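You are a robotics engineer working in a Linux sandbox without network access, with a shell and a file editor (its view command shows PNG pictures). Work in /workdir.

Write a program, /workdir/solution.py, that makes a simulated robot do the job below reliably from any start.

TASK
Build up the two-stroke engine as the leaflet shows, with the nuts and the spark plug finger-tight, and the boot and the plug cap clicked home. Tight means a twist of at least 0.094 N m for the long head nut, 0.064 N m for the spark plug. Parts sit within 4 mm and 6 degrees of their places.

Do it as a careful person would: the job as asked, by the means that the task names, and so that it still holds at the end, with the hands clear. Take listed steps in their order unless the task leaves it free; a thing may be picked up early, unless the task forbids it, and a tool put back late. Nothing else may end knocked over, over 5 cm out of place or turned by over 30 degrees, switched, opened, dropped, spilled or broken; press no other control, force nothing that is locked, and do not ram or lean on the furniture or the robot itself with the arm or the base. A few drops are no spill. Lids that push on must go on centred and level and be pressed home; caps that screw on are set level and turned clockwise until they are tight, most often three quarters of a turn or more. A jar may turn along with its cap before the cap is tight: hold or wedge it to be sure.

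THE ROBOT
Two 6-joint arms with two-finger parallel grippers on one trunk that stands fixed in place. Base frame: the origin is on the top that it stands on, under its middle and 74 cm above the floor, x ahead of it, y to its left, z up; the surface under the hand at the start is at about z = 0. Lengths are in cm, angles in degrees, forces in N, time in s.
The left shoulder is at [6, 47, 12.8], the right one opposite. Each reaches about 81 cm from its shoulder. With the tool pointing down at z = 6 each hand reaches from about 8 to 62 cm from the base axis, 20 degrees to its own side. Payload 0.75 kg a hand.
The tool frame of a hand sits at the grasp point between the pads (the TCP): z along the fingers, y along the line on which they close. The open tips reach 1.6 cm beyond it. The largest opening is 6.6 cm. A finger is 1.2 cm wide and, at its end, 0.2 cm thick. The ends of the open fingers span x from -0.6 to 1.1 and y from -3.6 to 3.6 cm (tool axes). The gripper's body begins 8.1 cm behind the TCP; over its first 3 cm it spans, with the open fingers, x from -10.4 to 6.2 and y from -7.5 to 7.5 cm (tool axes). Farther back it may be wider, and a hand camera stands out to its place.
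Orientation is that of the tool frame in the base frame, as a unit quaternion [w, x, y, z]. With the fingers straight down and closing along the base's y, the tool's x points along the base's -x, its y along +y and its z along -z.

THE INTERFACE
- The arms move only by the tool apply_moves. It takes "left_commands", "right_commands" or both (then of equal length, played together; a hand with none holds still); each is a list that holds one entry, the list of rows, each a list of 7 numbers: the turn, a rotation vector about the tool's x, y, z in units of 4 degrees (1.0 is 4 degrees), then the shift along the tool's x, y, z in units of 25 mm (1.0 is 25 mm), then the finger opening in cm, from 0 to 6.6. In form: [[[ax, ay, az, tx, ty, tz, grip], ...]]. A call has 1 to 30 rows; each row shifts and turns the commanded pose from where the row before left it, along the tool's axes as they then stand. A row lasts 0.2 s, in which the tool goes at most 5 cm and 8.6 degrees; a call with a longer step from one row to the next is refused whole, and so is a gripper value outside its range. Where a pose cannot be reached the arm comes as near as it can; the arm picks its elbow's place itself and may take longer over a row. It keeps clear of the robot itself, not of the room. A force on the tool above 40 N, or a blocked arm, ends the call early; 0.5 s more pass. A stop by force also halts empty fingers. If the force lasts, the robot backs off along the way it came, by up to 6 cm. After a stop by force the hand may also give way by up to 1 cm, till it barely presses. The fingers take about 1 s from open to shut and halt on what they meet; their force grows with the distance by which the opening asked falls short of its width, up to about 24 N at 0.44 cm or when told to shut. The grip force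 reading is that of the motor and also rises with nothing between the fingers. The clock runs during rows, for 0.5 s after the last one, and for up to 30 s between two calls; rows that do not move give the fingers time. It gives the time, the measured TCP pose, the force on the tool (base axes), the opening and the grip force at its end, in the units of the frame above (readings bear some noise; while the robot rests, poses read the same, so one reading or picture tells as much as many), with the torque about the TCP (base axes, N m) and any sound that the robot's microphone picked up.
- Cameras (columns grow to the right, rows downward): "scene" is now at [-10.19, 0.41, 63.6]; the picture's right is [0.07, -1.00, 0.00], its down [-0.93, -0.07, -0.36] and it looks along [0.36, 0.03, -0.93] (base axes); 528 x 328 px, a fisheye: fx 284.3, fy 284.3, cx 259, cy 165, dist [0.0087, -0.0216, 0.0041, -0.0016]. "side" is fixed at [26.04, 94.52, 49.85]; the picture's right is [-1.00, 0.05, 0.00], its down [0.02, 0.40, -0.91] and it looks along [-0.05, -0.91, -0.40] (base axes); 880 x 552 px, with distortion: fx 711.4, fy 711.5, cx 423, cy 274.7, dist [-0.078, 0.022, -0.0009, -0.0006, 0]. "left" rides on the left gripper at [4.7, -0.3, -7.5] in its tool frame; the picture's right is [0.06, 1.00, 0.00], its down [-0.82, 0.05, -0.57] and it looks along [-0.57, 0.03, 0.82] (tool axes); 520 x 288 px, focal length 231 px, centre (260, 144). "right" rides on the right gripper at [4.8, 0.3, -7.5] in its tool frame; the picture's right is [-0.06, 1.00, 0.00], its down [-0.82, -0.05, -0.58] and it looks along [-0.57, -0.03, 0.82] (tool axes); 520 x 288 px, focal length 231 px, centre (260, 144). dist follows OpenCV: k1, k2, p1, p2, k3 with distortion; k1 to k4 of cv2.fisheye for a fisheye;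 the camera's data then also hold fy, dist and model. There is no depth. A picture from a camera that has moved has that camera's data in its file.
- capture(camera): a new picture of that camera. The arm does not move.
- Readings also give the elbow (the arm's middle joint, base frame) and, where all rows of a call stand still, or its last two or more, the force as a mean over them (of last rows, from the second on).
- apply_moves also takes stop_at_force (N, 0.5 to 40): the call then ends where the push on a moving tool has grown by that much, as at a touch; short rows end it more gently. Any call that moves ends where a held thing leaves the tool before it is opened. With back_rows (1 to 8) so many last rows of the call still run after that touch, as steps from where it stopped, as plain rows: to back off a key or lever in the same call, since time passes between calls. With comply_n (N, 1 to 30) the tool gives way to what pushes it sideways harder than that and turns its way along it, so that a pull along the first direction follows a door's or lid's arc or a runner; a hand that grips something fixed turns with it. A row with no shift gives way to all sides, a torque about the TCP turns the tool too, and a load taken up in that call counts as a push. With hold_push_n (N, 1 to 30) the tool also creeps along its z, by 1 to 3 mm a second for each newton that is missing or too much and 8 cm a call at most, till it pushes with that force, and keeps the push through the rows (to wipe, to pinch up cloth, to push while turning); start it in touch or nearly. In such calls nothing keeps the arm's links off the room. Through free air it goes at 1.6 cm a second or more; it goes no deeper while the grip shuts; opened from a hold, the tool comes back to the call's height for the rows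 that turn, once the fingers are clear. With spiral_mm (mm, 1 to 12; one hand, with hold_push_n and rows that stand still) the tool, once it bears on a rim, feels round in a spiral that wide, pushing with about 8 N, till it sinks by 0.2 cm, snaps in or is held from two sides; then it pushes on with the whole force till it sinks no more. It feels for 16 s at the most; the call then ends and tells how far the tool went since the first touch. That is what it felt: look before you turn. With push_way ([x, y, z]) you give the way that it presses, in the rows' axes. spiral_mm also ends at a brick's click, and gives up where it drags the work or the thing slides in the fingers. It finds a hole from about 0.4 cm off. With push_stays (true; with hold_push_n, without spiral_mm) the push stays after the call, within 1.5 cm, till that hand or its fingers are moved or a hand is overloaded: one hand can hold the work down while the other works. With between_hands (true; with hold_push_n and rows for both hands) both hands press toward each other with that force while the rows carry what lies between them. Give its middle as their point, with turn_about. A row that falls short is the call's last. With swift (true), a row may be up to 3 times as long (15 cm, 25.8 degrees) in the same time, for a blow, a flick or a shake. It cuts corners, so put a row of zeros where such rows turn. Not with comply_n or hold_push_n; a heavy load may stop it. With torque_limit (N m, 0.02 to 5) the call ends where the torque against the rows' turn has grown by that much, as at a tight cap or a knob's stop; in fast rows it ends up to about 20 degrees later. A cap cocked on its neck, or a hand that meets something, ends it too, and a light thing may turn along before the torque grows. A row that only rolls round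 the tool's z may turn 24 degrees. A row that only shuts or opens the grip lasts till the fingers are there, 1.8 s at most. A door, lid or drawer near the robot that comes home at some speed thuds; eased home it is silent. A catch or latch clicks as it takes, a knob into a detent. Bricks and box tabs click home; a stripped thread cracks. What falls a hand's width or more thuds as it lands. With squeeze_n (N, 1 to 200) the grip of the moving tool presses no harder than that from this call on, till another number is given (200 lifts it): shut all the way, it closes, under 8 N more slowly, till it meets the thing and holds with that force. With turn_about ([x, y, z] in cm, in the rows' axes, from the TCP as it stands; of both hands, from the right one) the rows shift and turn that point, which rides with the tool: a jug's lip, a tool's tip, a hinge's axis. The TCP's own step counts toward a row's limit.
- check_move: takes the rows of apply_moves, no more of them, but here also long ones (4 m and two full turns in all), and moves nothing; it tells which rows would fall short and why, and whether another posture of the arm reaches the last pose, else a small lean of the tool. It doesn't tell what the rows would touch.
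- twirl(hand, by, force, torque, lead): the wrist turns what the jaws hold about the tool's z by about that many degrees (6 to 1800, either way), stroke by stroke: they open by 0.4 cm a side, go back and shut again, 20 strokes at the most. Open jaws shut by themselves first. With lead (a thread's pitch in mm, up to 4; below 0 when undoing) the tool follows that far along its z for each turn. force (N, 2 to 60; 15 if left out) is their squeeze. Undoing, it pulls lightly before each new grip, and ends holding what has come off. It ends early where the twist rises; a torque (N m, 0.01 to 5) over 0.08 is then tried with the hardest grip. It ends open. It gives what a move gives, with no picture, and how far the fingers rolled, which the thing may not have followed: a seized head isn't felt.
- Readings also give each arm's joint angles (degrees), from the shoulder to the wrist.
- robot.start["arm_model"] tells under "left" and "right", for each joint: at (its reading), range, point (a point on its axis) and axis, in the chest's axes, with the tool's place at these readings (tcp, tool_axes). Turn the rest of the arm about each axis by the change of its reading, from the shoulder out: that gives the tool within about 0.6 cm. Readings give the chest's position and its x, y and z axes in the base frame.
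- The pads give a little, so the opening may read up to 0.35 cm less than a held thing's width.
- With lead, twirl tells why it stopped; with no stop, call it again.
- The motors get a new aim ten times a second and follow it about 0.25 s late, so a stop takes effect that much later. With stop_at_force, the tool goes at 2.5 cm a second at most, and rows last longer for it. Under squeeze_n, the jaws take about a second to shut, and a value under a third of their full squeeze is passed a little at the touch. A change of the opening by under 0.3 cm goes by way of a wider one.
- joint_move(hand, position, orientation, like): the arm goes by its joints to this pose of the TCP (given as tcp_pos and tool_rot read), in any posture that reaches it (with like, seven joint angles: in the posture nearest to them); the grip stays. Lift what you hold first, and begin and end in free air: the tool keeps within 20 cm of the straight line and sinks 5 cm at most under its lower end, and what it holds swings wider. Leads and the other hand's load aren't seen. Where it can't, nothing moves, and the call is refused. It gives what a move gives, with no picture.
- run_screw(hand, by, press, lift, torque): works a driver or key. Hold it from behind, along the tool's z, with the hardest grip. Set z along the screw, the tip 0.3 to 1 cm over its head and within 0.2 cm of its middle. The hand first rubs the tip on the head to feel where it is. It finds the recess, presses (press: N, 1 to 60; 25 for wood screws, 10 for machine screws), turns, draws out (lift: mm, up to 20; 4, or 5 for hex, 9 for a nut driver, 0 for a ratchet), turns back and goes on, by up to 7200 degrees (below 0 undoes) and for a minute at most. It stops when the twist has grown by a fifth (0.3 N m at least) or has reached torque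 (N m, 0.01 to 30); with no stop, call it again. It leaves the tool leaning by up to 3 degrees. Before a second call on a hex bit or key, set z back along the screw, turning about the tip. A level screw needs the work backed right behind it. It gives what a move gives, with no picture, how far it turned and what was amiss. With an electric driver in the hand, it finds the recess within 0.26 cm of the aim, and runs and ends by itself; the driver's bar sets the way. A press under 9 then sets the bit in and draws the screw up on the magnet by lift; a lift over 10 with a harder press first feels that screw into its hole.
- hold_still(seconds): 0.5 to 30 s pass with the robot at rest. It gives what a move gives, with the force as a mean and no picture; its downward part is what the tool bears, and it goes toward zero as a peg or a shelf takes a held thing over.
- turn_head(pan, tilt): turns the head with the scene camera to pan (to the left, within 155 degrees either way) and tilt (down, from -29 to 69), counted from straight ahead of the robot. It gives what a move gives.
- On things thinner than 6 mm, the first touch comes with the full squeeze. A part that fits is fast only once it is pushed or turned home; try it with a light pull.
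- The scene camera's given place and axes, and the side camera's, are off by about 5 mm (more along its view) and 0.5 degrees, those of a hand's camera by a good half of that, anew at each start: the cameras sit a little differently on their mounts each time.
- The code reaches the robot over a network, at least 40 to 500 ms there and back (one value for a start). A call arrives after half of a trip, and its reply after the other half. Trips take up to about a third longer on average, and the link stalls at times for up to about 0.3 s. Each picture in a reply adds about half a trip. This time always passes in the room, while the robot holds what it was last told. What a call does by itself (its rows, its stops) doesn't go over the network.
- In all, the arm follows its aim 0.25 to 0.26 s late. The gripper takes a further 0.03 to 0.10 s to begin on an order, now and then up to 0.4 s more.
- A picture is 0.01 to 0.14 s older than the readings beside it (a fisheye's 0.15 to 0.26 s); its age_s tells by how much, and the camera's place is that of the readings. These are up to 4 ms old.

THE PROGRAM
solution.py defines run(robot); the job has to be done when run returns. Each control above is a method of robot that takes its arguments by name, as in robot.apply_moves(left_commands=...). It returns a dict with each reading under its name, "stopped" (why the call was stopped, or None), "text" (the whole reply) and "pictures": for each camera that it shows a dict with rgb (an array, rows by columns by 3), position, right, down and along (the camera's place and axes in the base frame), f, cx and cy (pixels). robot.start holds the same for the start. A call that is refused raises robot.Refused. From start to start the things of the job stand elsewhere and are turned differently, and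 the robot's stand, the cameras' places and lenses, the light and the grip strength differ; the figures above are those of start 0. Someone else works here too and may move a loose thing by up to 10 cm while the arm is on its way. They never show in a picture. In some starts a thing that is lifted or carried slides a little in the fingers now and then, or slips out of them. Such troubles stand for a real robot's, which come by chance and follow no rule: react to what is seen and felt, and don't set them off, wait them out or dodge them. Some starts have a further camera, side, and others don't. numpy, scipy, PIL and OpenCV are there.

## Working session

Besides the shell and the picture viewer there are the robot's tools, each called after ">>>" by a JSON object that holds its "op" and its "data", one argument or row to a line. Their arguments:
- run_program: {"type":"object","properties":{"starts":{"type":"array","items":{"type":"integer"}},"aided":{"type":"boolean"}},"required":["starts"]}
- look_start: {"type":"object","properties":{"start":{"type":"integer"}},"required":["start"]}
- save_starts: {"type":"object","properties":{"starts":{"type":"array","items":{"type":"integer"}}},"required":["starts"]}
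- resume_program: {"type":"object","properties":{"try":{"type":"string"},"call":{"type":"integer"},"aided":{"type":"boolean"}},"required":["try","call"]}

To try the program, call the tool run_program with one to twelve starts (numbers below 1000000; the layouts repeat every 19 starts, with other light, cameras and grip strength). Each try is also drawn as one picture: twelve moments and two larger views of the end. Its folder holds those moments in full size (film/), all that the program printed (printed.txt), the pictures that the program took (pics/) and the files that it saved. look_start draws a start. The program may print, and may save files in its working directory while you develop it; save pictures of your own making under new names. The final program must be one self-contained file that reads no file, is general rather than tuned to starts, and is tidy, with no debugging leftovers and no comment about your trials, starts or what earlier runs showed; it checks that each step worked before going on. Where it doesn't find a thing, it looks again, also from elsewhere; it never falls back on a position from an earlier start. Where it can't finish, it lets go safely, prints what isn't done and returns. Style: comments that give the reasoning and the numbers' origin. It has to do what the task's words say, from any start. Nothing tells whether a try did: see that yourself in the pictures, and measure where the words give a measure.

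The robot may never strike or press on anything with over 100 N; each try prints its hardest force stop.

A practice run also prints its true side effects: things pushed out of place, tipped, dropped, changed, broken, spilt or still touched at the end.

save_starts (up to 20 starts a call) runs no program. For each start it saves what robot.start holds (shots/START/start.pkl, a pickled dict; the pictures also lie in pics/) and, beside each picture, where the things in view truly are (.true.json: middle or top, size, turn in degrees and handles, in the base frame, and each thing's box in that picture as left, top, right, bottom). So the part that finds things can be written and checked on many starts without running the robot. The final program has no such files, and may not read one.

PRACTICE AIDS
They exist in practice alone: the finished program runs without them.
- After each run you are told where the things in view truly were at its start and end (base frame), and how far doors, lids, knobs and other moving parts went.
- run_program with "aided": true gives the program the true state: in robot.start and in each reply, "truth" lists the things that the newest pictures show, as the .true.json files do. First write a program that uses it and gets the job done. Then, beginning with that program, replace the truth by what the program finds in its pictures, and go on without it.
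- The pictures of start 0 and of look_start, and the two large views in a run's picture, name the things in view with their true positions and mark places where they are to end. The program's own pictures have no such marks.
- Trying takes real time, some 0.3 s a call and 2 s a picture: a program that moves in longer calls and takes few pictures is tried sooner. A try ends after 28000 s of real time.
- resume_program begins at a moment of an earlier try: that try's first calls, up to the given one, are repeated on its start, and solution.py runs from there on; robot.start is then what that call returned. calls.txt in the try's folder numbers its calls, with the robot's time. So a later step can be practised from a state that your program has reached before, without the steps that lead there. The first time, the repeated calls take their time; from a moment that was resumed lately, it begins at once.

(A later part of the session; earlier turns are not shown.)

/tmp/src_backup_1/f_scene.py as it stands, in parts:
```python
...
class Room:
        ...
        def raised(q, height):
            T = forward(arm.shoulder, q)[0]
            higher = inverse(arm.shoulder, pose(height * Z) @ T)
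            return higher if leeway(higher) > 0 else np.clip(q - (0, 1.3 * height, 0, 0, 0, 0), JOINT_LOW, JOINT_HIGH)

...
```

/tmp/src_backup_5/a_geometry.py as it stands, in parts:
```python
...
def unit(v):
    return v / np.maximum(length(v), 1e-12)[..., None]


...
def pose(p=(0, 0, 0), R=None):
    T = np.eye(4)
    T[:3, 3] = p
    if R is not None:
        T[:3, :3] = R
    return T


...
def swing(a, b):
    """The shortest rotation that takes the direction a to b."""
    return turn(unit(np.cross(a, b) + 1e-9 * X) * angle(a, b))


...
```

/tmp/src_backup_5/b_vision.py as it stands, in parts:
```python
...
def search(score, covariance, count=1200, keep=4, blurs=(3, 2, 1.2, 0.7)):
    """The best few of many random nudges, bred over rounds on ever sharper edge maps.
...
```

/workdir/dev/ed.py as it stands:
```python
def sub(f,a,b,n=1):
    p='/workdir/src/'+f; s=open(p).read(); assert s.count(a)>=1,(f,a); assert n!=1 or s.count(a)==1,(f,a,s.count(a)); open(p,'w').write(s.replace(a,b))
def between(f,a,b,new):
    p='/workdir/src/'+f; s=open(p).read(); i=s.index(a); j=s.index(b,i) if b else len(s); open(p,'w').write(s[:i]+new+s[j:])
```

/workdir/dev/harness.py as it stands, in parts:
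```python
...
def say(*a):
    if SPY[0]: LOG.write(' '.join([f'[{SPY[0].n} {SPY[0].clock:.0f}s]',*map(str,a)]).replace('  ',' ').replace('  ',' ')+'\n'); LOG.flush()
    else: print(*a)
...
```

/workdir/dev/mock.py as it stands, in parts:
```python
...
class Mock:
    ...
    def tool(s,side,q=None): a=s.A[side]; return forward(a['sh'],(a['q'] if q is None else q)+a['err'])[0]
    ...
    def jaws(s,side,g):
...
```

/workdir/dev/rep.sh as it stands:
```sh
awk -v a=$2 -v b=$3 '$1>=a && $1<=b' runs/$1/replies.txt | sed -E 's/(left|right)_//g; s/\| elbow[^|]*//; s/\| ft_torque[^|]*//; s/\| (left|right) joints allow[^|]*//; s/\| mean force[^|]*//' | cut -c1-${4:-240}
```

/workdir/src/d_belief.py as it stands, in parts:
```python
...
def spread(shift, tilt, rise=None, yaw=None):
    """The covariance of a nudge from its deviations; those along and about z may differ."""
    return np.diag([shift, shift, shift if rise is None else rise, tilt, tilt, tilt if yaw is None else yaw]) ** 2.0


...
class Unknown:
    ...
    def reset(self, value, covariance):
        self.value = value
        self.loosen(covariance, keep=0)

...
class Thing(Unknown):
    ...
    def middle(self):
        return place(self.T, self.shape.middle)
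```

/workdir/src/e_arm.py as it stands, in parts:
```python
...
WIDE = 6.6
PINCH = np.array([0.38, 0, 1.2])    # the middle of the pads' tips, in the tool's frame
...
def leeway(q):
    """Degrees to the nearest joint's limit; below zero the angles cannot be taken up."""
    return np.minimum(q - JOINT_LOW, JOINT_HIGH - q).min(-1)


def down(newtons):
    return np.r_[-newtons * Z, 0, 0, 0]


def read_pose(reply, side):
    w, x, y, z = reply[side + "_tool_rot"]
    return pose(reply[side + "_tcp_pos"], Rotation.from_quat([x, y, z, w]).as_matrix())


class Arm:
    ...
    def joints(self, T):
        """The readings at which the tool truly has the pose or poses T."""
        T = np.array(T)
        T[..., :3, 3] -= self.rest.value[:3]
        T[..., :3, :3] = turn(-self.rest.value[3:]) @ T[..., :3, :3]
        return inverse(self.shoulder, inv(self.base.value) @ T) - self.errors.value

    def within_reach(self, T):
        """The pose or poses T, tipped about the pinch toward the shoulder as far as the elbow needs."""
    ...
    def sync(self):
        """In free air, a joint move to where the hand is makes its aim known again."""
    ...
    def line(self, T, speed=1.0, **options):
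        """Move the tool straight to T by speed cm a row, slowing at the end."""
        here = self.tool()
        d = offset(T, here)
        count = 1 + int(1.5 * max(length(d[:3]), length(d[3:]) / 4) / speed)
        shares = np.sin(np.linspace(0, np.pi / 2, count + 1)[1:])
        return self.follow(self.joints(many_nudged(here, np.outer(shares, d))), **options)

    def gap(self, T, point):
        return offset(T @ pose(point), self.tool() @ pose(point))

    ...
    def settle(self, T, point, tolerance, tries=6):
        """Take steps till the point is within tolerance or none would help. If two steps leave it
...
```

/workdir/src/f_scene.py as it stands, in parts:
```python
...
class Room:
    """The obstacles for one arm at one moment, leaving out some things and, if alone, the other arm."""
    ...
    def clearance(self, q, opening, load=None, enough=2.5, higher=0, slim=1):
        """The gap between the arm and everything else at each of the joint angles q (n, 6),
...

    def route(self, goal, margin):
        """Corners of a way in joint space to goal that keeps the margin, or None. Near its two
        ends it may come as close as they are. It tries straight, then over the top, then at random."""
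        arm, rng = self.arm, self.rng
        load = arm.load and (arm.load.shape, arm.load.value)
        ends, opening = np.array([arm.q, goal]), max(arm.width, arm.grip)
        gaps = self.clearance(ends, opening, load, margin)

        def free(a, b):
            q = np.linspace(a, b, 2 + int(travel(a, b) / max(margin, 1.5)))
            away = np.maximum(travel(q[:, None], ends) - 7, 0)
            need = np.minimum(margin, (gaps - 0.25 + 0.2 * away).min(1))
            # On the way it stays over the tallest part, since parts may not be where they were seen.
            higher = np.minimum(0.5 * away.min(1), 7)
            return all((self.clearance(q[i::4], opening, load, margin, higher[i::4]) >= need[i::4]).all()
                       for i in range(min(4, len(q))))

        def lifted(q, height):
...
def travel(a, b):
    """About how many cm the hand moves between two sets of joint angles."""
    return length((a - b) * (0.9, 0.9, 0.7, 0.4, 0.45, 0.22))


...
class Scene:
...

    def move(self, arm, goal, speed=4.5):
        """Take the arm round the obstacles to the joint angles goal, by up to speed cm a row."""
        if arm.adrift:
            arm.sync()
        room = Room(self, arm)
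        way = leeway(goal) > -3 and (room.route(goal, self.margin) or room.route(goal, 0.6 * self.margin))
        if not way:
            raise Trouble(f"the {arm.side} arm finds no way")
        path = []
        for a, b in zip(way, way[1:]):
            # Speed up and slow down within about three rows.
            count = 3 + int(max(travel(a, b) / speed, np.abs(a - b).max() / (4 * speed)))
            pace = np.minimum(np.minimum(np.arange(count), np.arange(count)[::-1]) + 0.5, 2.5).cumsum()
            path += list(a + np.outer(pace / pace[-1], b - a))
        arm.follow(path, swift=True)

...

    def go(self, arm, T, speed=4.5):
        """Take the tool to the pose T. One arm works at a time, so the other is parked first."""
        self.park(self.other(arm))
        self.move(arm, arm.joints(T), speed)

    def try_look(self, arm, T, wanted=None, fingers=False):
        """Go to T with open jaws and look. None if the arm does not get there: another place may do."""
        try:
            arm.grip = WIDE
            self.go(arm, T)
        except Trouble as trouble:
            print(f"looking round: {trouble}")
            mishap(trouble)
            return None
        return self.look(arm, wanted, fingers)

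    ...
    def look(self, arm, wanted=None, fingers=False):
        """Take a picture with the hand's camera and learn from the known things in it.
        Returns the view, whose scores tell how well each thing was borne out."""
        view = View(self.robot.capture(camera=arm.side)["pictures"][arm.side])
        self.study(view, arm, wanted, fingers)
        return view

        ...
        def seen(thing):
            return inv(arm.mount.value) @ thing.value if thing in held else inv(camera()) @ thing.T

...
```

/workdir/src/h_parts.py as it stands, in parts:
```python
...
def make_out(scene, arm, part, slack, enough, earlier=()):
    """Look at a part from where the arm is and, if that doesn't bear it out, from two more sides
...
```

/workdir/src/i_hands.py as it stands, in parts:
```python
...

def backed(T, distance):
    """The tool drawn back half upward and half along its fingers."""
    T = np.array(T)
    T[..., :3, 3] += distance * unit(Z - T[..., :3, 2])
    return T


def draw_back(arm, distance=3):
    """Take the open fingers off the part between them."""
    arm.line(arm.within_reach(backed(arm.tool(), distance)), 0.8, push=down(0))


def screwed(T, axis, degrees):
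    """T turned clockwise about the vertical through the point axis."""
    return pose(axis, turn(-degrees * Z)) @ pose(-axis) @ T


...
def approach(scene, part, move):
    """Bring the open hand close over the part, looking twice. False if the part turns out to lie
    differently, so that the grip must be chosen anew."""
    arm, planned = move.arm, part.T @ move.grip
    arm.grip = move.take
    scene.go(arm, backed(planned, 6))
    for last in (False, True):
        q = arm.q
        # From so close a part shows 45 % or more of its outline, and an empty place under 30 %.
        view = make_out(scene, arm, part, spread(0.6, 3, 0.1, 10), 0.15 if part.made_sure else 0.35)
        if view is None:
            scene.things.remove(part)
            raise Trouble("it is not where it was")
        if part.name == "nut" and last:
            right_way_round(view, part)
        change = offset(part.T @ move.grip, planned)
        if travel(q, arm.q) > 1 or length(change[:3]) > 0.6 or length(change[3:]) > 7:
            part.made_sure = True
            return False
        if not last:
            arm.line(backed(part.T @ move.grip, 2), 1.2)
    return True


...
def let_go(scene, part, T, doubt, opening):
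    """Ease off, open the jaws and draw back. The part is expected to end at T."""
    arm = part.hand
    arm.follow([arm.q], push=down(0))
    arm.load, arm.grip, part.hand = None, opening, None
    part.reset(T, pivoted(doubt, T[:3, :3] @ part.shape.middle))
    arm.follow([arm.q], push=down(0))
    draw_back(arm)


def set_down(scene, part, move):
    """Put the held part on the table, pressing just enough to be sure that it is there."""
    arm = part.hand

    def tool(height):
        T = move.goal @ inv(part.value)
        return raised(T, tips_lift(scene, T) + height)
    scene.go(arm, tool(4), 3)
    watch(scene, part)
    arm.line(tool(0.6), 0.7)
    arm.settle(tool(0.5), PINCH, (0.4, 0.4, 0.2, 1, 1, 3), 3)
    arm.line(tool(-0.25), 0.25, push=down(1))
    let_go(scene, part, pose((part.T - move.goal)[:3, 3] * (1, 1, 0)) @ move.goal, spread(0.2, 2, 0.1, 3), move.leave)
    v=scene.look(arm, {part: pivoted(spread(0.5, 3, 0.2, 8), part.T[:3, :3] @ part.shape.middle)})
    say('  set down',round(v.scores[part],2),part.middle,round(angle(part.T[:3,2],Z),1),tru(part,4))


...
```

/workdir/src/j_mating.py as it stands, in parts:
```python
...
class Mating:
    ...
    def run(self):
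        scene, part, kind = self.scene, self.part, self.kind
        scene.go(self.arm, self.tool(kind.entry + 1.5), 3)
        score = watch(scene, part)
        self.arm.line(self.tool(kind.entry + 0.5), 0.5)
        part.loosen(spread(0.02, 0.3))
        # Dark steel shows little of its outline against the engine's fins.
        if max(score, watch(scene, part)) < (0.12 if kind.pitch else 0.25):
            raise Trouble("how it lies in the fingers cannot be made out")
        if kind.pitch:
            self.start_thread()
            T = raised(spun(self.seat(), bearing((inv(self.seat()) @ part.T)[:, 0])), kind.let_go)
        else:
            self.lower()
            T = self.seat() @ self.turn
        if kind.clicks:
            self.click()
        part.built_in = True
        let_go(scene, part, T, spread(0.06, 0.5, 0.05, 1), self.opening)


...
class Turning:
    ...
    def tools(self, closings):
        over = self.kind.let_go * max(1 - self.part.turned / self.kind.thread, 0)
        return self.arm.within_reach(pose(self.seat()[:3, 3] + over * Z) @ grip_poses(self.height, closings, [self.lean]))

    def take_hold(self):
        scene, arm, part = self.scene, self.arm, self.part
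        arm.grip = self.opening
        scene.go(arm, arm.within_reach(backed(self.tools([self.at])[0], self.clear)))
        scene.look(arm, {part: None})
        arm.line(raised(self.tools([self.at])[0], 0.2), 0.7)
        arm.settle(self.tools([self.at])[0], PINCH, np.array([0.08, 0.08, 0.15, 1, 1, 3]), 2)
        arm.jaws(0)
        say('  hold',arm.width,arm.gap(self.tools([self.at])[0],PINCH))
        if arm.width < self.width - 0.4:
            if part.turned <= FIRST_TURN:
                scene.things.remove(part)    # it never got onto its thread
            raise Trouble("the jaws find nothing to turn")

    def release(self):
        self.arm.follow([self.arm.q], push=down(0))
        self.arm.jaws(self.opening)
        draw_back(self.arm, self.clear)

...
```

View /workdir/dev/v.png

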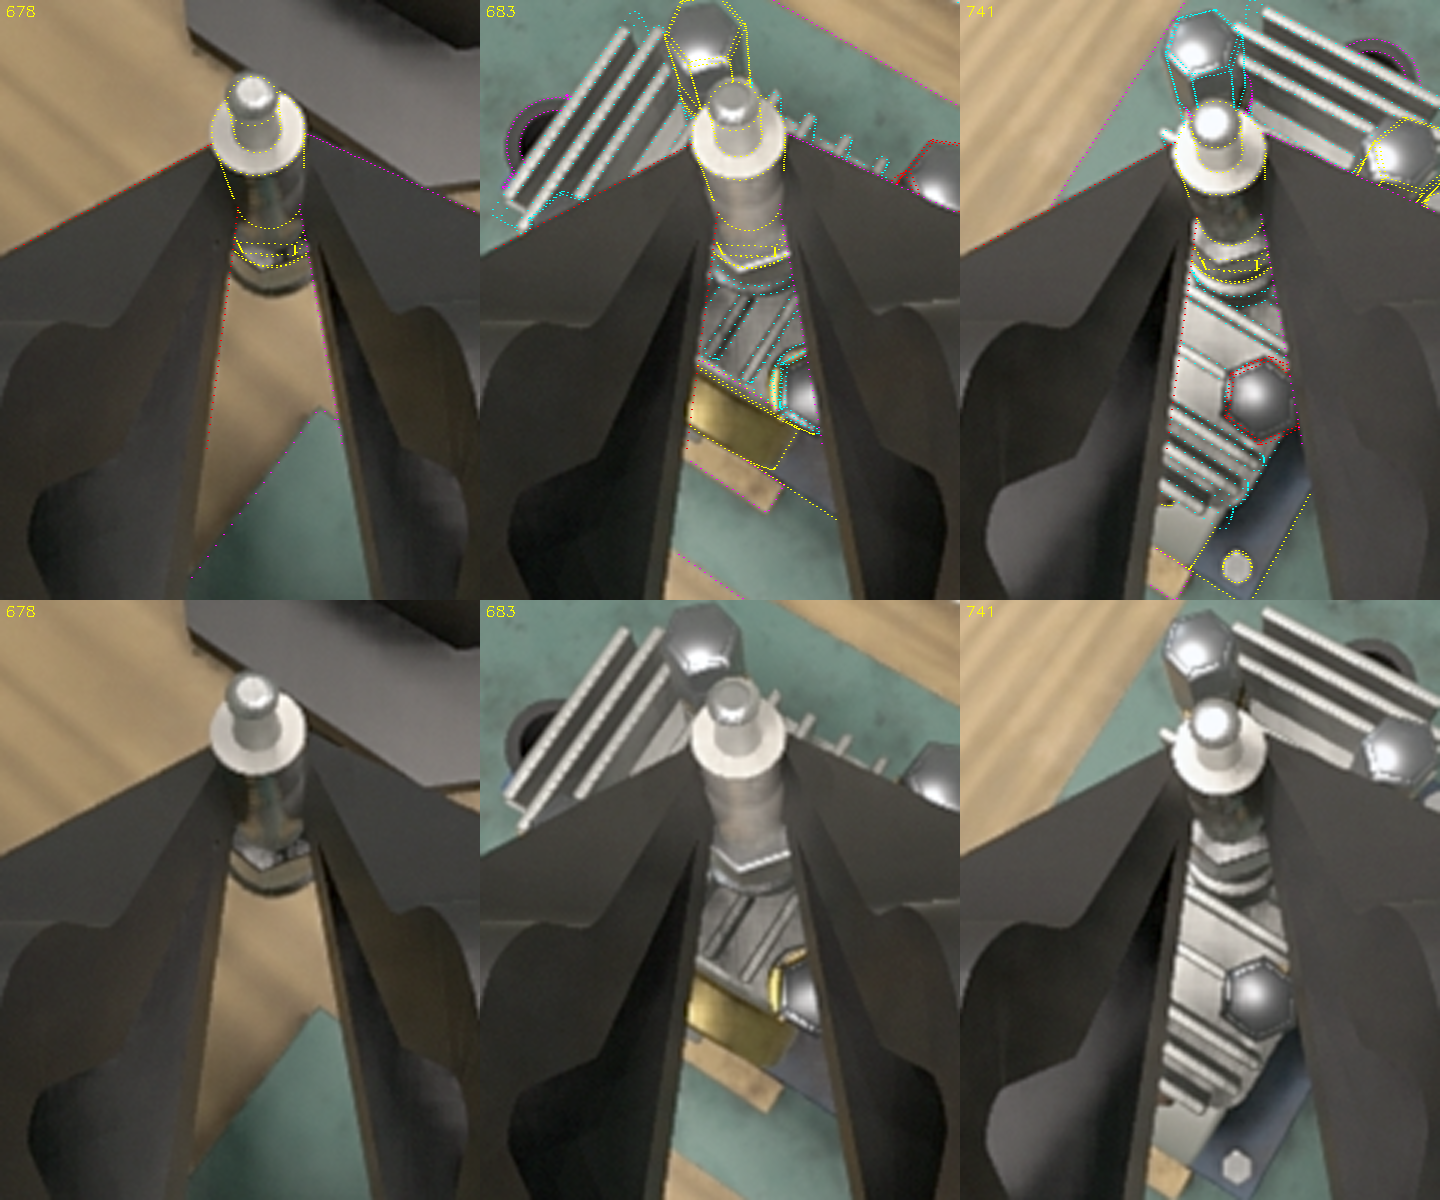

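```bash
cd /workdir; cat > dev/x13.py <<'E'
import re,glob,sys,collections
import numpy as np
res=collections.defaultdict(list)
for f in sorted(glob.glob(sys.argv[1]+'/log.txt')):
    name=None; first=False; prev=None
    for l in open(f):
        m=re.search(r'===== ([a-z ]+) \(',l)
        if m: name=m.group(1)
        if ' width ' in l: first=True
        m=re.search(r'in hand (\S+) \[.*?\] (\S+) \[\(\[.*?\], \S+ (\d+)\)\]',l)
        if m:
            e=float(m.group(2))-float(m.group(3))
            if first: res[name,'first'].append((round(e,1),f.split('/')[1])); first=False
            else: prev=(round(e,1),f.split('/')[1])
        if ' aim 0' in l and prev: res[name,'aim'].append(prev); prev=None
for k,v in res.items(): print(k,len(v),'rms %.1f'%np.sqrt(np.mean([e*e for e,_ in v])),[x for x in v if abs(x[0])>2.5])
E
python dev/x13.py 'runs/01[78]_*'
```

```text
('reed block', 'first') 29 rms 0.5 []
('reed block', 'aim') 24 rms 0.3 []
('boot', 'first') 25 rms 0.7 []
('boot', 'aim') 24 rms 0.6 []
('green gasket', 'first') 24 rms 0.3 []
('green gasket', 'aim') 24 rms 0.4 []
('barrel', 'first') 25 rms 0.6 []
('barrel', 'aim') 24 rms 0.5 []
('copper gasket', 'first') 24 rms 0.4 []
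('copper gasket', 'aim') 24 rms 0.5 []
('head', 'first') 24 rms 0.4 []
('head', 'aim') 24 rms 0.5 []
('washer', 'first') 96 rms 0.6 []
('washer', 'aim') 96 rms 0.9 [(-3.8, '017_start79'), (-2.7, '017_start92')]
('nut', 'first') 101 rms 9.3 [(-92.6, '017_start79'), (2.6, '017_start82'), (5.6, '017_start91'), (2.7, '018_start111'), (7.0, '018_start95')]
('nut', 'aim') 100 rms 13.6 [(-91.8, '017_start79'), (-100.3, '017_start79'), (-5.4, '017_start91'), (-2.8, '018_start106'), (-6.9, '018_start95')]
('spark plug', 'first') 24 rms 1.3 [(6.0, '018_start112')]
('spark plug', 'aim') 24 rms 1.7 [(4.0, '017_start87'), (-7.0, '018_start112')]
('plug cap', 'first') 21 rms 0.6 []
('plug cap', 'aim') 21 rms 0.6 []
```

```bash
cd /workdir; grep -h " hold " runs/018_*/log.txt | sed 's/[][]/ /g' | awk '{z=$7; a=(z<0?-z:z); b=int(a*10)/10; h[b]++} END{for(k in h) print k,h[k]}' | sort -n; awk '/===== spark plug/,/===== plug cap/' runs/018_start106/log.txt | cut -c1-200 | grep -n -B6 -A8 MISHAP; cat src/d_belief.py
```

```text
0 40
0.1 30
0.2 14
0.3 11
0.4 4
0.5 13
0.6 8
0.7 4
0.8 3
1 1
19-[658 1665s] turn True True 330 699 w 0.97 T [ 0.14 -0.04 0.11] [([34.3, 6.6, 23.4], -28.0, 0)]
20-[660 1676s] turn True True 330 1029 w 0.97 T [-0.18 0.04 0.09] [([34.3, 6.6, 23.3], 8.0, 0)]
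21-[662 1687s] turn True True 330 1359 w 0.96 T [0.04 0.1 0.1 ] [([34.3, 6.7, 23.2], 40.0, 0)]
22-[664 1693s] turn True True 40 1399 w 0.97 T [-0.23 -0.04 0.11] [([34.3, 6.7, 23.2], 6.0, 0)]
23-[667 1699s] screw spark plug left 0 -160 -490 -199.61243879491195
24-[673 1710s] hold 0.96 [-0.06 -0.32 -0.73 1.06 1.63 -0.35]
25:[673 1710s] MISHAP Trouble('the jaws find nothing to turn') ['build_in', 'screw_home', 'tighten', 'take_hold']
26-[678 1718s] make_out spark plug 0.42 [34.55 6.14 23.68] [([34.3, 6.7, 23.2], 15.0, 0)]
27-[678 1718s] seated [-0.01 -0. 0.52] 0.2 0.0 [([34.3, 6.7, 23.2], 15.0, 0)]
28-[678 1718s] ok True
29-[678 1718s] screw spark plug left 0 -160 -490 -199.54713159897653
30-[684 1730s] hold 1.26 [ 0.17 -0.18 -0.72 1.02 1.29 -0.19]
31-[685 1732s] turn False True 20 1419 w 1.29 T [0.14 0.42 0.07] [([34.3, 6.7, 23.2], 1.0, 0)]
32-[686 1734s] turn False True 20 1439 w 1.29 T [0.16 0.43 0.06] [([34.3, 6.7, 23.2], -18.0, 0)]
33-[687 1736s] turn False True 20 1459 w 1.29 T [0.13 0.34 0.12] [([34.3, 6.7, 23.1], -38.0, 0)]


# ======================================================================================
# What is known: one Kalman filter over the things' poses and the arms' and cameras' errors.
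# ======================================================================================

def spread(shift, tilt, rise=None, yaw=None):
    """The covariance of a nudge from its deviations; those along and about z may differ."""
    return np.diag([shift, shift, shift if rise is None else rise, tilt, tilt, tilt if yaw is None else yaw]) ** 2.0


def pivoted(covariance, lever):
    """The same doubt, with the turns about the point that lies lever away from the origin."""
    A = np.eye(6)
    A[:3, 3:] = np.radians(np.cross(np.eye(3), lever))
    return A @ covariance @ A.T


class Unknown:
    """A pose, or six joint angles, with its six rows in the filter."""

    def __init__(self, belief, value, covariance):
        self.belief, self.rows = belief, np.arange(6) + len(belief.covariance)
        belief.covariance = np.pad(belief.covariance, (0, 6))
        belief.unknowns.append(self)
        self.reset(value, covariance)

    @property
    def covariance(self):
        return self.belief.covariance[np.ix_(self.rows, self.rows)]

    def reset(self, value, covariance):
        self.value = value
        self.loosen(covariance, keep=0)

    def loosen(self, covariance, keep=1.0):
        """Add doubt, after scaling the old error by keep."""
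        self.belief.covariance[self.rows] *= keep
        self.belief.covariance[:, self.rows] *= keep
        self.belief.covariance[np.ix_(self.rows, self.rows)] += covariance

    def shifted(self, d):
        return self.value + d if self.value.ndim == 1 else nudged(self.value, d)


class Belief:
    def __init__(self):
        self.unknowns, self.covariance = [], np.zeros((0, 0))

    def linear(self, chain, unknowns):
        """The pose chain(), its change with the unknowns that it depends on, and its covariance."""
        T, J = chain(), np.zeros((6, len(self.covariance)))
        for unknown in unknowns:
            value = unknown.value
            for row, d in zip(unknown.rows, 1e-4 * np.eye(6)):
                unknown.value = unknown.shifted(d)
                J[:, row] = slight(chain(), T) / 1e-4
                unknown.value = value
        return T, J, J @ self.covariance @ J.T

    def learn(self, chain, unknowns, d, H):
        """Take in a fit which found chain() to be nudged by d, with the information H in all."""
        T0, J, covariance = self.linear(chain, unknowns)
        gained, values = H - np.linalg.inv(covariance), [u.value for u in self.unknowns]
        change, reached = np.zeros(len(self.covariance)), np.zeros(6)
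        # The first errors are some degrees, too much for one linear step.
        for _ in range(1 + 2 * (np.abs(d).max() > 0.3)):
            if change.any():
                T, J, covariance = self.linear(chain, unknowns)
                reached = offset(T, T0)
            gain = self.covariance @ J.T @ np.linalg.inv(np.eye(6) + gained @ covariance)
            change = gain @ (H @ d - gained @ (reached - J @ change))
            for unknown, value in zip(self.unknowns, values):
                unknown.value = value
                unknown.value = unknown.shifted(change[unknown.rows])
        self.covariance = self.covariance - gain @ gained @ J @ self.covariance
        self.covariance = (self.covariance + self.covariance.T) / 2


class Thing(Unknown):
    """A thing with its pose: in the base frame, or in the tool's frame while a hand holds it."""

    def __init__(self, belief, name, shape, T, covariance):
        super().__init__(belief, T, covariance)
        self.name, self.shape, self.weight = name, shape, WEIGHTS.get(name, 0.1)
        self.hand, self.built_in, self.clicked = None, False, False
        self.turned = 0           # degrees that it has been screwed in
        self.hung = None          # the vertical in the tool's frame when it was last seen in the fingers
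        self.made_sure = False    # whether it has just been seen from close by

    @property
    def T(self):
        return self.hand.tool() @ self.value if self.hand else self.value

    @property
    def middle(self):
        return place(self.T, self.shape.middle)
```

```bash
cd /workdir; cat dev/ed.py dev/m.py; cat dev/turns.sh; for r in 95 100 109; do bash dev/turns.sh runs/018_start$r 2>/dev/null | head -12; done
```

```text
def sub(f,a,b,n=1):
    p='/workdir/src/'+f; s=open(p).read(); assert s.count(a)>=1,(f,a); assert n!=1 or s.count(a)==1,(f,a,s.count(a)); open(p,'w').write(s.replace(a,b))
def between(f,a,b,new):
    p='/workdir/src/'+f; s=open(p).read(); i=s.index(a); j=s.index(b,i) if b else len(s); open(p,'w').write(s[:i]+new+s[j:])
# m.py layouts [seed] : run solution.py on the mock
import os,json,sys,traceback
os.environ['OMP_NUM_THREADS']=os.environ['OPENBLAS_NUM_THREADS']='1'
exec(compile(open('/workdir/solution.py').read(),'/workdir/solution.py','exec')); exec(compile(open('/workdir/dev/mock.py').read(),'mock','exec')); cv2.setNumThreads(1)
class Par: pass
for n in map(int,sys.argv[1].split(',')):
    os.system(f'rm -rf /workdir/runs/m_{n}'); os.makedirs(f'/workdir/runs/m_{n}'); os.chdir(f'/workdir/runs/m_{n}'); t0=time.time(); M=Mock(n,int(sys.argv[2]) if len(sys.argv)>2 else 0)
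    if len(sys.argv)>3: exec(sys.argv[3])
    try: run(M)
    except Exception: traceback.print_exc()
    print(M.verdict(),f'real={time.time()-t0:.0f}',flush=True)
for r in "$@"; do echo "== $r $(grep -m1 'width' $r/log.txt | awk '{print $5}')"; grep -h "screw \|turn False\|turn True False\| hold \| tight " $r/log.txt | awk '/screw/{n=$4 $(NF-3); next} / hold /{h=$4; f=1; next} / tight /{printf "\n"; next} {if(f){printf "  %s h%s:",n,h; f=0}; printf " %s%s/%s/w%s", ($5=="True"?"":"S"),$6,$7,$9}' | cut -c1-260; done
== runs/018_start95 32.6
  nut0 h1.21: 20/2139/w1.21 20/2159/w1.21 20/2179/w1.21 19/2198/w1.22 19/2217/w1.35 20/2237/w1.39
  nut0 h1.22: 20/2132/w1.22 19/2151/w1.22 19/2170/w1.22 19/2190/w1.23 19/2209/w1.34 20/2229/w1.39
  nut0 h1.24: 20/2140/w1.24 20/2160/w1.24 20/2180/w1.24 20/2199/w1.24 20/2219/w1.3 20/2239/w1.42
  nut0 h1.2: 20/2140/w1.2 20/2160/w1.2 20/2180/w1.2 19/2199/w1.21 20/2219/w1.36
  spark0 h1.48: 20/1419/w1.48 S19/1439/w1.48 S1/1439/w1.49
== runs/018_start100 21.8
  nut0 h1.26: 20/2139/w1.26 20/2158/w1.26 19/2178/w1.26 19/2197/w1.41
  nut0 h1.24: 20/2139/w1.24 20/2159/w1.24 20/2178/w1.24 19/2198/w1.35 20/2217/w1.44
  nut0 h1.25: 20/2140/w1.25 20/2160/w1.25 19/2179/w1.25 19/2199/w1.39
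  nut0 h1.26: 20/2139/w1.26 20/2159/w1.26 19/2178/w1.26 20/2198/w1.37
  spark0 h1.49: 20/1399/w1.49 20/1419/w1.49 19/1438/w1.5 20/1458/w1.67
== runs/018_start109 32.7
  nut0 h1.24: 20/2139/w1.24 19/2159/w1.24 19/2178/w1.24 19/2197/w1.25 19/2216/w1.38
  nut0 h1.23: 20/2139/w1.23 20/2159/w1.23 19/2178/w1.23 S17/2195/w1.23 S2/2197/w1.23
  nut-8 h1.24: 20/2115/w1.24 20/2135/w1.24 20/2155/w1.24 20/2175/w1.24 19/2194/w1.25 19/2213/w1.37
  nut0 h1.21: 20/2130/w1.21 20/2150/w1.21 20/2170/w1.21 20/2189/w1.21 19/2209/w1.22 19/2228/w1.37
  spark0 h1.49: 20/1420/w1.49 20/1440/w1.49 S7/1446/w1.54 S1/1447/w1.54
```

```bash
cd /workdir; bash dev/rep.sh 018_start106 668 674; bash dev/rep.sh 018_start102 723 730
```

```text
668 apply_moves t=1701.4 tcp_pos: [34.24, 7.35, 28.52] | tool_rot: [0.01, -0.586, 0.809, -0.044] | wrist_force: [-2.1, 3.2, -4.2] | grip_width: 2.34 | grasp_force: 0.0 | joint angles: [55.0, 28.4, 0.0, 37.9, -1.2, 108.7, 126.4] 
670 apply_moves t=1705.4 tcp_pos: [34.27, 7.51, 24.06] | tool_rot: [0.013, -0.588, 0.808, 0.001] | wrist_force: [-7.1, 10.3, -1.9] | grip_width: 2.36 | grasp_force: 0.7 | joint angles: [55.0, 28.7, 0.0, 46.3, -1.5, 105.1, 126.7] 
671 apply_moves t=1706.9 tcp_pos: [34.3, 7.49, 24.05] | tool_rot: [0.015, -0.588, 0.809, 0.0] | wrist_force: [-4.5, 7.4, 5.9] | grip_width: 2.3 | grasp_force: 0.1 | joint angles: [55.1, 28.7, 0.0, 46.3, -1.8, 105.0, 126.7] 
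672 apply_moves t=1708.4 tcp_pos: [34.29, 7.49, 24.06] | tool_rot: [0.016, -0.588, 0.808, 0.001] | wrist_force: [-4.7, 8.1, 4.7] | grip_width: 2.3 | grasp_force: 0.0 | joint angles: [55.1, 28.7, 0.0, 46.3, -1.8, 105.1, 126.7] 
673 apply_moves t=1709.7 tcp_pos: [34.72, 7.45, 24.11] | tool_rot: [0.018, -0.591, 0.806, -0.006] | wrist_force: [-1.6, 5.1, 3.0] | grip_width: 0.96 | grasp_force: 22.9 | joint angles: [54.9, 28.8, 0.0, 46.1, -2.1, 104.5, 126.7] 
674 hold_still t=1711.3 
723 apply_moves t=1832.0 tcp_pos: [24.04, -47.36, 31.24] | tool_rot: [0.018, 0.028, 0.999, -0.029] | wrist_force: [-2.3, 0.4, -1.5] | grip_width: 2.23 | grasp_force: 0.0 | joint angles: [2.7, -32.2, 0.0, 103.1, -3.7, 107.4, 4.7] 
724 apply_moves t=1838.4 tcp_pos: [28.33, 1.57, 29.59] | tool_rot: [0.042, 0.746, -0.658, 0.091] | wrist_force: [-5.1, 10.3, -8.1] | grip_width: 2.47 | grasp_force: 0.1 | joint angles: [63.6, 28.4, 0.0, 36.4, 0.5, 103.7, 161.0] 
726 apply_moves t=1842.3 tcp_pos: [29.2, 1.39, 25.19] | tool_rot: [0.019, 0.751, -0.659, 0.028] | wrist_force: [7.1, -14.0, 7.9] | grip_width: 2.47 | grasp_force: 0.0 | joint angles: [62.7, 34.6, 0.0, 34.0, 0.9, 107.7, 160.5] 
727 apply_moves t=1843.8 tcp_pos: [29.18, 1.34, 24.6] | tool_rot: [0.019, 0.753, -0.657, 0.023] | wrist_force: [1.3, -2.4, -1.0] | grip_width: 2.47 | grasp_force: 0.0 | joint angles: [62.7, 34.5, 0.0, 35.2, 1.1, 106.9, 160.8] 
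728 apply_moves t=1845.3 tcp_pos: [29.19, 1.33, 24.58] | tool_rot: [0.019, 0.751, -0.659, 0.023] | wrist_force: [10.2, -19.2, 8.2] | grip_width: 2.47 | grasp_force: 0.0 | joint angles: [62.7, 34.5, 0.0, 35.3, 1.1, 106.9, 160.5] 
729 apply_moves t=1846.5 tcp_pos: [29.14, 1.32, 24.57] | tool_rot: [0.019, 0.751, -0.659, 0.023] | wrist_force: [8.9, -17.6, 6.5] | grip_width: 1.6 | grasp_force: 32.7 | joint angles: [62.7, 34.5, 0.0, 35.4, 1.1, 106.9, 160.5] 
730 apply_moves t=1853.3 tcp_pos: [28.86, 1.29, 24.54] | tool_rot: [0.018, 0.909, -0.417, 0.011] | wrist_force: [-7.5, 12.7, -2.8] | grip_width: 1.5 | grasp_force: 33.0 | joint angles: [63.1, 35.6, 0.0, 33.3, 0.9, 108.7, -165.9] 
```

```bash
cd /workdir; cp -r src /tmp/src_backup_6; cat > /tmp/e1.py <<'E'
exec(open('/workdir/dev/ed.py').read())
# backed / draw_back move to the arm
between('i_hands.py','def backed(','def screwed(','')
sub('e_arm.py','''def read_pose(''','''def backed(T, distance):
    """The tool drawn back half upward and half along its fingers."""
    T = np.array(T)
    T[..., :3, 3] += distance * unit(Z - T[..., :3, 2])
    return T


def read_pose(''')
sub('e_arm.py','''    def gap(self, T, point):''','''    def draw_back(self, distance=3):
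        """Take the open fingers off the part between them."""
        self.line(self.within_reach(backed(self.tool(), distance)), 0.8, push=down(0))

    def gap(self, T, point):''')
sub('i_hands.py','    draw_back(arm)\n','    arm.draw_back()\n')
sub('j_mating.py','draw_back(self.arm, self.clear)','self.arm.draw_back(self.clear)')
sub('k_run.py','draw_back(arm)','arm.draw_back()')
sub('f_scene.py','''            q = np.linspace(a, b, 2 + int(travel(a, b) / max(margin, 1.5)))
            away = np.maximum(travel(q[:, None], ends) - 7, 0)
            need = np.minimum(margin, (gaps - 0.25 + 0.2 * away).min(1))
            # On the way it stays over the tallest part, since parts may not be where they were seen.
            higher = np.minimum(0.5 * away.min(1), 7)
            return all((self.clearance(q[i::4], opening, load, margin, higher[i::4]) >= need[i::4]).all()
                       for i in range(min(4, len(q))))
''','''            q = np.linspace(a, b, 2 + int(travel(a, b) / 0.5))
            away = np.maximum(travel(q[:, None], ends) - 7, 0)
            need = np.minimum(margin, (gaps - 0.25 + 0.2 * away).min(1))
            # On the way it stays over the tallest part, since parts may not be where they were seen.
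            higher = np.minimum(0.5 * away.min(1), 7)
            # The places that are checked lie as far apart as the gap that they need.
            places = np.unique(np.cumsum(0.5 / np.maximum(need, 0.5)).astype(int), return_index=True)[1]
            return all((self.clearance(q[some], opening, load, margin, higher[some]) >= need[some]).all()
                       for some in (places[i::4] for i in range(min(4, len(places)))))
''')
sub('f_scene.py','''    def route(self, goal, margin):''','''    def way_out(self, opening):
        """How far the empty hand should draw back to have a cm to spare with the jaws at that opening."""
        arm, distances = self.arm, np.arange(7)
        q = np.array([arm.q] + [arm.joints(arm.within_reach(backed(arm.tool(), d))) for d in distances[1:]])
        now, then = self.clearance(q, arm.width), self.clearance(q, max(arm.width, opening), enough=1.3)
        possible = np.logical_and.accumulate((now > min(now[0], 0.6) - 0.2) & (leeway(q) > -3))
        return distances[np.argmax(np.where(possible, then, -np.inf))] * (then[0] < 1)

    def route(self, goal, margin):''')
sub('f_scene.py','''    def move(self, arm, goal, speed=4.5):
        """Take the arm round the obstacles to the joint angles goal, by up to speed cm a row."""
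        if arm.adrift:
            arm.sync()
        room = Room(self, arm)
''','''    def move(self, arm, goal, opening=None, speed=4.5):
        """Take the arm round the obstacles to the joint angles goal, by up to speed cm a row."""
        if arm.adrift:
            arm.sync()
        room, opening = Room(self, arm), opening or arm.grip
        # Quick moves stray by some mm, so fingers that are still close to something first back off slowly.
        for _ in range(0 if arm.load else 2):
            distance = room.way_out(opening)
            if distance:
                say('  back out',distance,room.clearance(arm.q[None],max(arm.width,opening)))
                arm.draw_back(distance)
        arm.grip = opening
''')
sub('f_scene.py','''    def go(self, arm, T, speed=4.5):''','''    def go(self, arm, T, opening=None, speed=4.5):''')
sub('f_scene.py','self.move(arm, arm.joints(T), speed)','self.move(arm, arm.joints(T), opening, speed)')
sub('f_scene.py','''            arm.grip = WIDE
            self.go(arm, T)
''','''            self.go(arm, T, WIDE)
''')
sub('i_hands.py','scene.go(arm, tool(4), 3)','scene.go(arm, tool(4), speed=3)')
sub('j_mating.py','scene.go(self.arm, self.tool(kind.entry + 1.5), 3)','scene.go(self.arm, self.tool(kind.entry + 1.5), speed=3)')
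sub('i_hands.py','''    arm, planned = move.arm, part.T @ move.grip
    arm.grip = move.take
    scene.go(arm, backed(planned, 6))
''','''    arm, planned, slack = move.arm, part.T @ move.grip, spread(0.6, 3, 0.1, 10)
    if part.shape.slim and abs(part.T[2, 2]) > 0.96 and part.middle[2] < 6:
        # From above the tilt is easily misread, but so slim a part stands quite upright or not at all.
        upright = swing(part.T[:3, 2], np.sign(part.T[2, 2]) * Z) @ part.T[:3, :3]
        part.reset(pose(part.middle, upright) @ pose(-part.shape.middle), spread(0.2, 0.2, 0.1, 4))
        slack = spread(0.6, 0.2, 0.1, 10)
    scene.go(arm, backed(planned, 6), move.take)
''')
sub('i_hands.py','make_out(scene, arm, part, spread(0.6, 3, 0.1, 10), 0.15','make_out(scene, arm, part, slack, 0.15')
between('j_mating.py','    def take_hold(self):','        if arm.width < self.width - 0.4:','''    def take_hold(self):
        scene, arm, part = self.scene, self.arm, self.part
        scene.go(arm, arm.within_reach(backed(self.tools([self.at])[0], self.clear)), self.opening)
        scene.look(arm, {part: None})
        T, tolerance = self.tools([self.at])[0], np.array([0.08, 0.08, 0.15, 1, 1, 3])
        arm.line(raised(T, 0.2), 0.7)
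        for last in (False, False, True):
            arm.settle(T, PINCH, tolerance, 3)
            arm.jaws(0)
            too_high = -arm.gap(T, PINCH)[2]
            say('  hold',arm.width,arm.gap(T,PINCH))
            if last or abs(too_high) < 0.45:
                break
            # A fingertip has landed on the part, or the stretched arm has sagged: come down afresh.
            arm.jaws(self.opening)
            arm.settle(raised(T, max(too_high, 0) + 0.3), PINCH, tolerance, 3)
''')
E
python /tmp/e1.py && bash dev/mk.sh && grep -n "draw_back\|\.go(" src/*.py dev/mock.py dev/tp.py | cut -c1-150; (python dev/m.py 3 1 'M.slide=.04; M.slip=.003' > /tmp/m3.txt 2>&1 & python dev/m.py 13 2 'M.slide=.04; M.slip=.003' > /tmp/m13.txt 2>&1; wait); tail -n 12 /tmp/m3.txt /tmp/m13.txt; grep -c "back out" runs/m_3/log.txt runs/m_13/log.txt
```

```text
2498 solution.py
src/e_arm.py:219:    def draw_back(self, distance=3):
src/f_scene.py:191:                arm.draw_back(distance)
src/f_scene.py:219:            self.go(arm, T, WIDE)
src/i_hands.py:199:    scene.go(arm, backed(planned, 6), move.take)
src/i_hands.py:263:    arm.draw_back()
src/i_hands.py:273:    scene.go(arm, tool(4), speed=3)
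src/j_mating.py:107:        scene.go(self.arm, self.tool(kind.entry + 1.5), speed=3)
src/j_mating.py:202:        scene.go(arm, arm.within_reach(backed(self.tools([self.at])[0], self.clear)), self.opening)
src/j_mating.py:224:        self.arm.draw_back(self.clear)
src/k_run.py:33:                arm.draw_back()
Still running in the background as job /tmp/bash_jobs.1000/623caebe1b12 (pid 20227).
```

```bash
cd /workdir; ls runs/018_start112 | head -30; sed -n '783,795p' runs/018_start112/calls.txt | cut -c1-300; ls runs/018_start112/pics | head -4; du -sh runs; df -h /workdir | tail -1; cat src/b_vision.py
```

```text
calls.txt
ck_0.pkl
ck_1.pkl
ck_10.pkl
ck_11.pkl
ck_12.pkl
ck_13.pkl
ck_14.pkl
ck_15.pkl
ck_2.pkl
ck_3.pkl
ck_4.pkl
ck_5.pkl
ck_6.pkl
ck_7.pkl
ck_8.pkl
ck_9.pkl
ck_stock.pkl
dbg
film
film.png
log.txt
pics
printed.txt
replies.txt
solution.py
783 1776.9 s apply_moves
784 1778.3 s apply_moves
785 1779.5 s apply_moves
786 1782.4 s apply_moves
787 1784.5 s apply_moves
788 1786.4 s apply_moves
789 1788.4 s apply_moves
790 1790.4 s apply_moves
791 1792.8 s apply_moves
792 1794.0 s apply_moves
793 1795.1 s apply_moves
794 1798.3 s apply_moves
795 1798.3 s capture
000_left.json
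000_left.png
000_right.json
000_right.png
9.3G	runs
/dev/vda        252G   11G   71G  14% /


# ======================================================================================
# Fitting shapes to pictures by their edges.
# ======================================================================================

def sample(image, uv):
    """Bilinear values of a float32 image at uv (any leading shape); 0 outside it."""
    flat = uv.reshape(-1, 2).astype(np.float32)
    rows = -(-len(flat) // 1024)
    grid = np.resize(flat, (rows, 1024, 2))
    values = cv2.remap(image, grid, None, cv2.INTER_LINEAR)
    return values.reshape(rows * 1024, -1)[:len(flat)].reshape(*uv.shape[:-1], -1)


@functools.lru_cache(5)
def edge_maps(view):
    """A view's two gradients, and its grain by blur. They are big, so only the last few are kept."""
    # The root lifts the dark parts' edges; dividing by the mean takes out the exposure.
    tone = np.sqrt(view.rgb.astype(np.float32) + 6)
    smooth = cv2.GaussianBlur(tone * (10 / tone.mean()), (0, 0), 0.6)
    gx, gy = (cv2.Scharr(smooth, -1, *d, scale=1 / 32) for d in ((1, 0), (0, 1)))
    # The grain is each pixel's edge direction as a doubled angle, of length 1 at a strong edge.
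    # Summed along a model's edges it rewards agreement and comes to nothing on mere clutter.
    xx, xy, yy = (np.einsum("...i,...i", a, b) / 3 for a, b in ((gx, gx), (gx, gy), (gy, gy)))
    return gx, gy, {0: np.dstack([xx - yy, 2 * xy]) / (xx + yy + 0.25 ** 2)[..., None]}


class View:
    """One picture, with its lens and its camera's pose T."""

    def __init__(self, picture):
        self.rgb = picture["rgb"]
        self.size = np.array(self.rgb.shape[1::-1])
        self.f = np.array([picture["f"], picture.get("fy", picture["f"])])
        self.centre = np.array([picture["cx"], picture["cy"]]) - 0.5
        self.fisheye = picture["dist"] if picture.get("model") == "fisheye" else None
        u, _, vt = np.linalg.svd(np.array([picture["right"], picture["down"], picture["along"]]).T)
        self.T = pose(picture["position"], u @ vt)
        self.on_bench, self.fingers, self.scores = None, [], {}    # filled in when it is studied

    def pixels(self, x, y, z):
        if self.fisheye is None:
            scale = 1 / np.maximum(z, 0.01)
        else:
            r = np.hypot(x, y) + 1e-9
            a = np.arctan2(r, z)
            scale = a * np.polyval([*self.fisheye[::-1], 1], a * a) / r
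        return [c * scale * float(f) + float(centre) for c, f, centre in zip((x, y), self.f, self.centre)]

    def project(self, Q):
        """Pixels of points given in the camera's frame."""
        return np.stack(self.pixels(Q[..., 0], Q[..., 1], Q[..., 2]), -1)

    def rays(self, uv):
        """Unit rays through pixels, in the camera's frame."""
        n = (np.asarray(uv, float) - self.centre) / self.f
        if self.fisheye is not None:
            r = np.maximum(np.linalg.norm(n, axis=-1, keepdims=True), 1e-9)
            a = r
            for _ in range(5):
                a = r / np.polyval([*self.fisheye[::-1], 1], a * a)
            n = n / r * np.tan(np.minimum(a, 1.5))
        return unit(np.concatenate([n, np.ones_like(n[..., :1])], -1))

    def inside(self, uv, border=2):
        return ((uv > border) & (uv < self.size - 1 - border)).all(-1)

    def cover(self, shape, T):
        """The pixels that a shape covers, given its pose in the camera's frame."""
        mask = np.zeros(self.size[::-1], np.uint8)
        for solid in shape.solids:
            Q = place(T, solid.points)
            if self.fisheye is not None or Q[:, 2].min() < 1:
                Q = place(T, solid.skin(1.5))
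            if Q[:, 2].max() > 1:
                cv2.fillConvexPoly(mask, cv2.convexHull(np.int32(8 * self.project(Q[Q[:, 2] > 1]))), 1, shift=3)
        return mask

    def agreement(self, u, v, du, dv, blur=0):
        """How well the picture's edges at u, v run in the directions du, dv, from -1 to 1."""
        grain = edge_maps(self)[2]
        if blur not in grain:
            grain[blur] = cv2.GaussianBlur(grain[0], (0, 0), blur)
        e = cv2.remap(grain[blur], u.astype(np.float32), v.astype(np.float32), cv2.INTER_LINEAR)
        return (e[..., 0] * (dv * dv - du * du) - e[..., 1] * 2 * du * dv) / (du * du + dv * dv + 1e-9)

    def nearest_edges(self, uv, normal, reach):
        """Along each normal, the offset in pixels to the likeliest edge within reach, and its weight."""
        t = np.arange(-np.ceil(reach * 2 + 1), np.ceil(reach * 2 + 1) + 1) / 2
        at = uv[:, None] + normal[:, None] * t[:, None]
        gx, gy = (sample(gradient, at) for gradient in edge_maps(self)[:2])
        nx, ny = normal[:, None, :1], normal[:, None, 1:]
        across = np.sqrt(((gx * nx + gy * ny) ** 2).mean(2))
        along = np.sqrt(((gy * nx - gx * ny) ** 2).mean(2))
        before, here, after = across[:, :-2], across[:, 1:-1], across[:, 2:]
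        clean = np.maximum(here - 1.5 * along[:, 1:-1], 0)
        merit = (here > before) * (here >= after) * clean / (clean + 0.5) * np.exp(-(t[1:-1] / reach) ** 2)
        best = np.arange(len(uv)), merit.argmax(1)
        peak = 0.25 * (before - after)[best] / np.minimum((before + after - 2 * here)[best], -1e-6)
        weight = (merit[best] > 0) * clean[best] ** 2 / (clean[best] ** 2 + 0.2 ** 2)
        return t[1:-1][best[1]] + np.clip(peak, -0.5, 0.5), weight


class Outline:
    """The edges of a shape that show in a view, given its pose T and those of the things that
    may hide it (pairs of shape and pose), all in the camera's frame."""

    def __init__(self, view, shape, T, others=(), limit=1500):
        self.view = view
        eye = inv(T)[:3, 3]
        k = shape.facing(eye)
        k = k[shape.length[k] > 0]
        Q = place(T, shape.edge[k])
        k = k[(Q[:, 2] > 1) & view.inside(view.project(Q))]
        sparse = max(1, len(k) // (3 * limit))
        k = k[::sparse]
        # An edge counts as hidden by what lies over 0.6 mm in front of it.
        rays = shape.edge[k] - eye
        k = k[shape.entry(eye, rays)[0] > 1 - 0.06 / length(rays)]
        for other, To in others:
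            back = inv(To)
            rays = place(T, shape.edge[k]) @ back[:3, :3].T
            k = k[other.entry(back[:3, 3], rays)[0] > 1 - 0.15 / length(rays)]
        stride = 1 + len(k) // limit
        self.index = k = k[::stride]
        self.points, self.tangent = shape.edge[k], shape.tangent[k]
        # Each sample's weight is the number of pixels of edge that it stands for.
        self.weight = self.seen(T)[3] * shape.length[k] * stride * sparse

    def seen(self, T):
        """Points in the camera's frame, pixels, normals and pixels per cm."""
        Q = place(T, self.points)
        uv = self.view.project(Q)
        d = (self.view.project(Q + 0.01 * self.tangent @ T[:3, :3].T) - uv) / 0.01
        return Q, uv, unit(d[:, ::-1] * (1, -1)), length(d)

    def score(self, T, blur=0):
        """The share of the outline that the picture bears out at the pose or poses T."""
        if not len(self.points):
            return np.zeros(T.shape[:-2])
        rows = np.float32(T.reshape(-1, 4, 4).transpose(1, 0, 2)[:3])
        (u, v), (u1, v1) = (self.view.pixels(*(rows @ np.float32(np.vstack([p.T, np.ones(len(p))]))))
                            for p in (self.points, self.points + 0.05 * self.tangent))
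        shares = self.view.agreement(u, v, u1 - u, v1 - v, blur) @ self.weight / (self.weight.sum() + 10)
        return shares.reshape(T.shape[:-2])

    def misfit(self, T, reach):
        """Offsets to the picture's edges, their weights, and their change with a nudge of T."""
        if not len(self.points):
            return np.zeros(0), np.zeros(0), np.zeros((0, 6))
        Q, uv, normal, _ = self.seen(T)
        gap, weight = self.view.nearest_edges(uv, normal, reach)
        by_shift = np.stack([((self.view.project(Q + 1e-3 * a) - uv) * normal).sum(1) / 1e-3 for a in np.eye(3)], 1)
        by_turn = np.radians(np.cross(Q - T[:3, 3], by_shift))
        # Neighbouring pixels err together: 6 px of edge count as one measure, good to 0.5 px.
        return gap, weight * self.weight / (6 * 0.5 ** 2), np.hstack([by_shift, by_turn])


class Outlines:
    """The outlines of one shape in several views; here the poses are in the base frame."""

    def __init__(self, views, shape, T, others, limit):
        self.each = []
        for view in views:
            C = inv(view.T)
            self.each.append((C, Outline(view, shape, C @ T, view.fingers + [(s, C @ To) for s, To in others], limit)))
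        self.shares = np.sqrt([outline.weight.sum() + 1e-6 for _, outline in self.each])

    def score(self, T, blur=0):
        return np.average([outline.score(C @ T, blur) for C, outline in self.each], 0, self.shares)

    def misfit(self, T, reach):
        gaps, weights, changes = zip(*(outline.misfit(C @ T, reach) for C, outline in self.each))
        changes = [J @ np.kron(np.eye(2), C[:3, :3]) for J, (C, _) in zip(changes, self.each)]
        return np.concatenate(gaps), np.concatenate(weights), np.vstack(changes)


def refine(outline, T, d, information, reaches):
    """Robust least squares for the nudge d that lays T's outline on the picture's edges, when
    it is believed beforehand to be zero with that information. Returns d and its information."""
    for reach in reaches:
        gap, weight, J = outline.misfit(nudged(T, d), reach)
        step = np.zeros(6)
        for _ in range(4):
            w = weight / (1 + ((gap - J @ step) / (0.35 * reach)) ** 2) ** 2
            H = information + J.T @ (J * w[:, None])
            step = np.linalg.solve(H, J.T @ (w * gap) - information @ d)
        d = d + step
    return d, H


def slight(T, T0):
    """offset(T, T0) for poses that hardly differ."""
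    D = T[:3, :3] @ T0[:3, :3].T
    return np.r_[T[:3, 3] - T0[:3, 3], np.degrees([D[2, 1], D[0, 2], D[1, 0]])]


def many_nudged(T, d):
    out = np.tile(T, (len(d), 1, 1))
    out[:, :3, :3] = Rotation.from_rotvec(d[:, 3:], degrees=True).as_matrix() @ T[:3, :3]
    out[:, :3, 3] += d[:, :3]
    return out


def search(score, covariance, count=1200, keep=4, blurs=(3, 2, 1.2, 0.7)):
    """The best few of many random nudges, bred over rounds on ever sharper edge maps.
    score(nudges, blur) rates them; they are drawn from the given covariance."""
    rng = np.random.default_rng(0)
    root = np.linalg.cholesky(covariance + 1e-10 * np.eye(len(covariance)))
    z = 1.2 * rng.normal(size=(count, len(root)))
    z[0] = 0
    for i, blur in enumerate(blurs):
        merit = score(z @ root.T, blur)
        order = np.argsort(-merit * np.exp(-0.015 * (z * z).sum(1)))
        if i == len(blurs) - 1:
            return z[order[:keep]] @ root.T
        best = z[order[:count // 40]]
        z = np.vstack([best, np.repeat(best, 20, 0) + 0.45 * 0.55 ** i * rng.normal(size=(20 * len(best), len(root)))])
```

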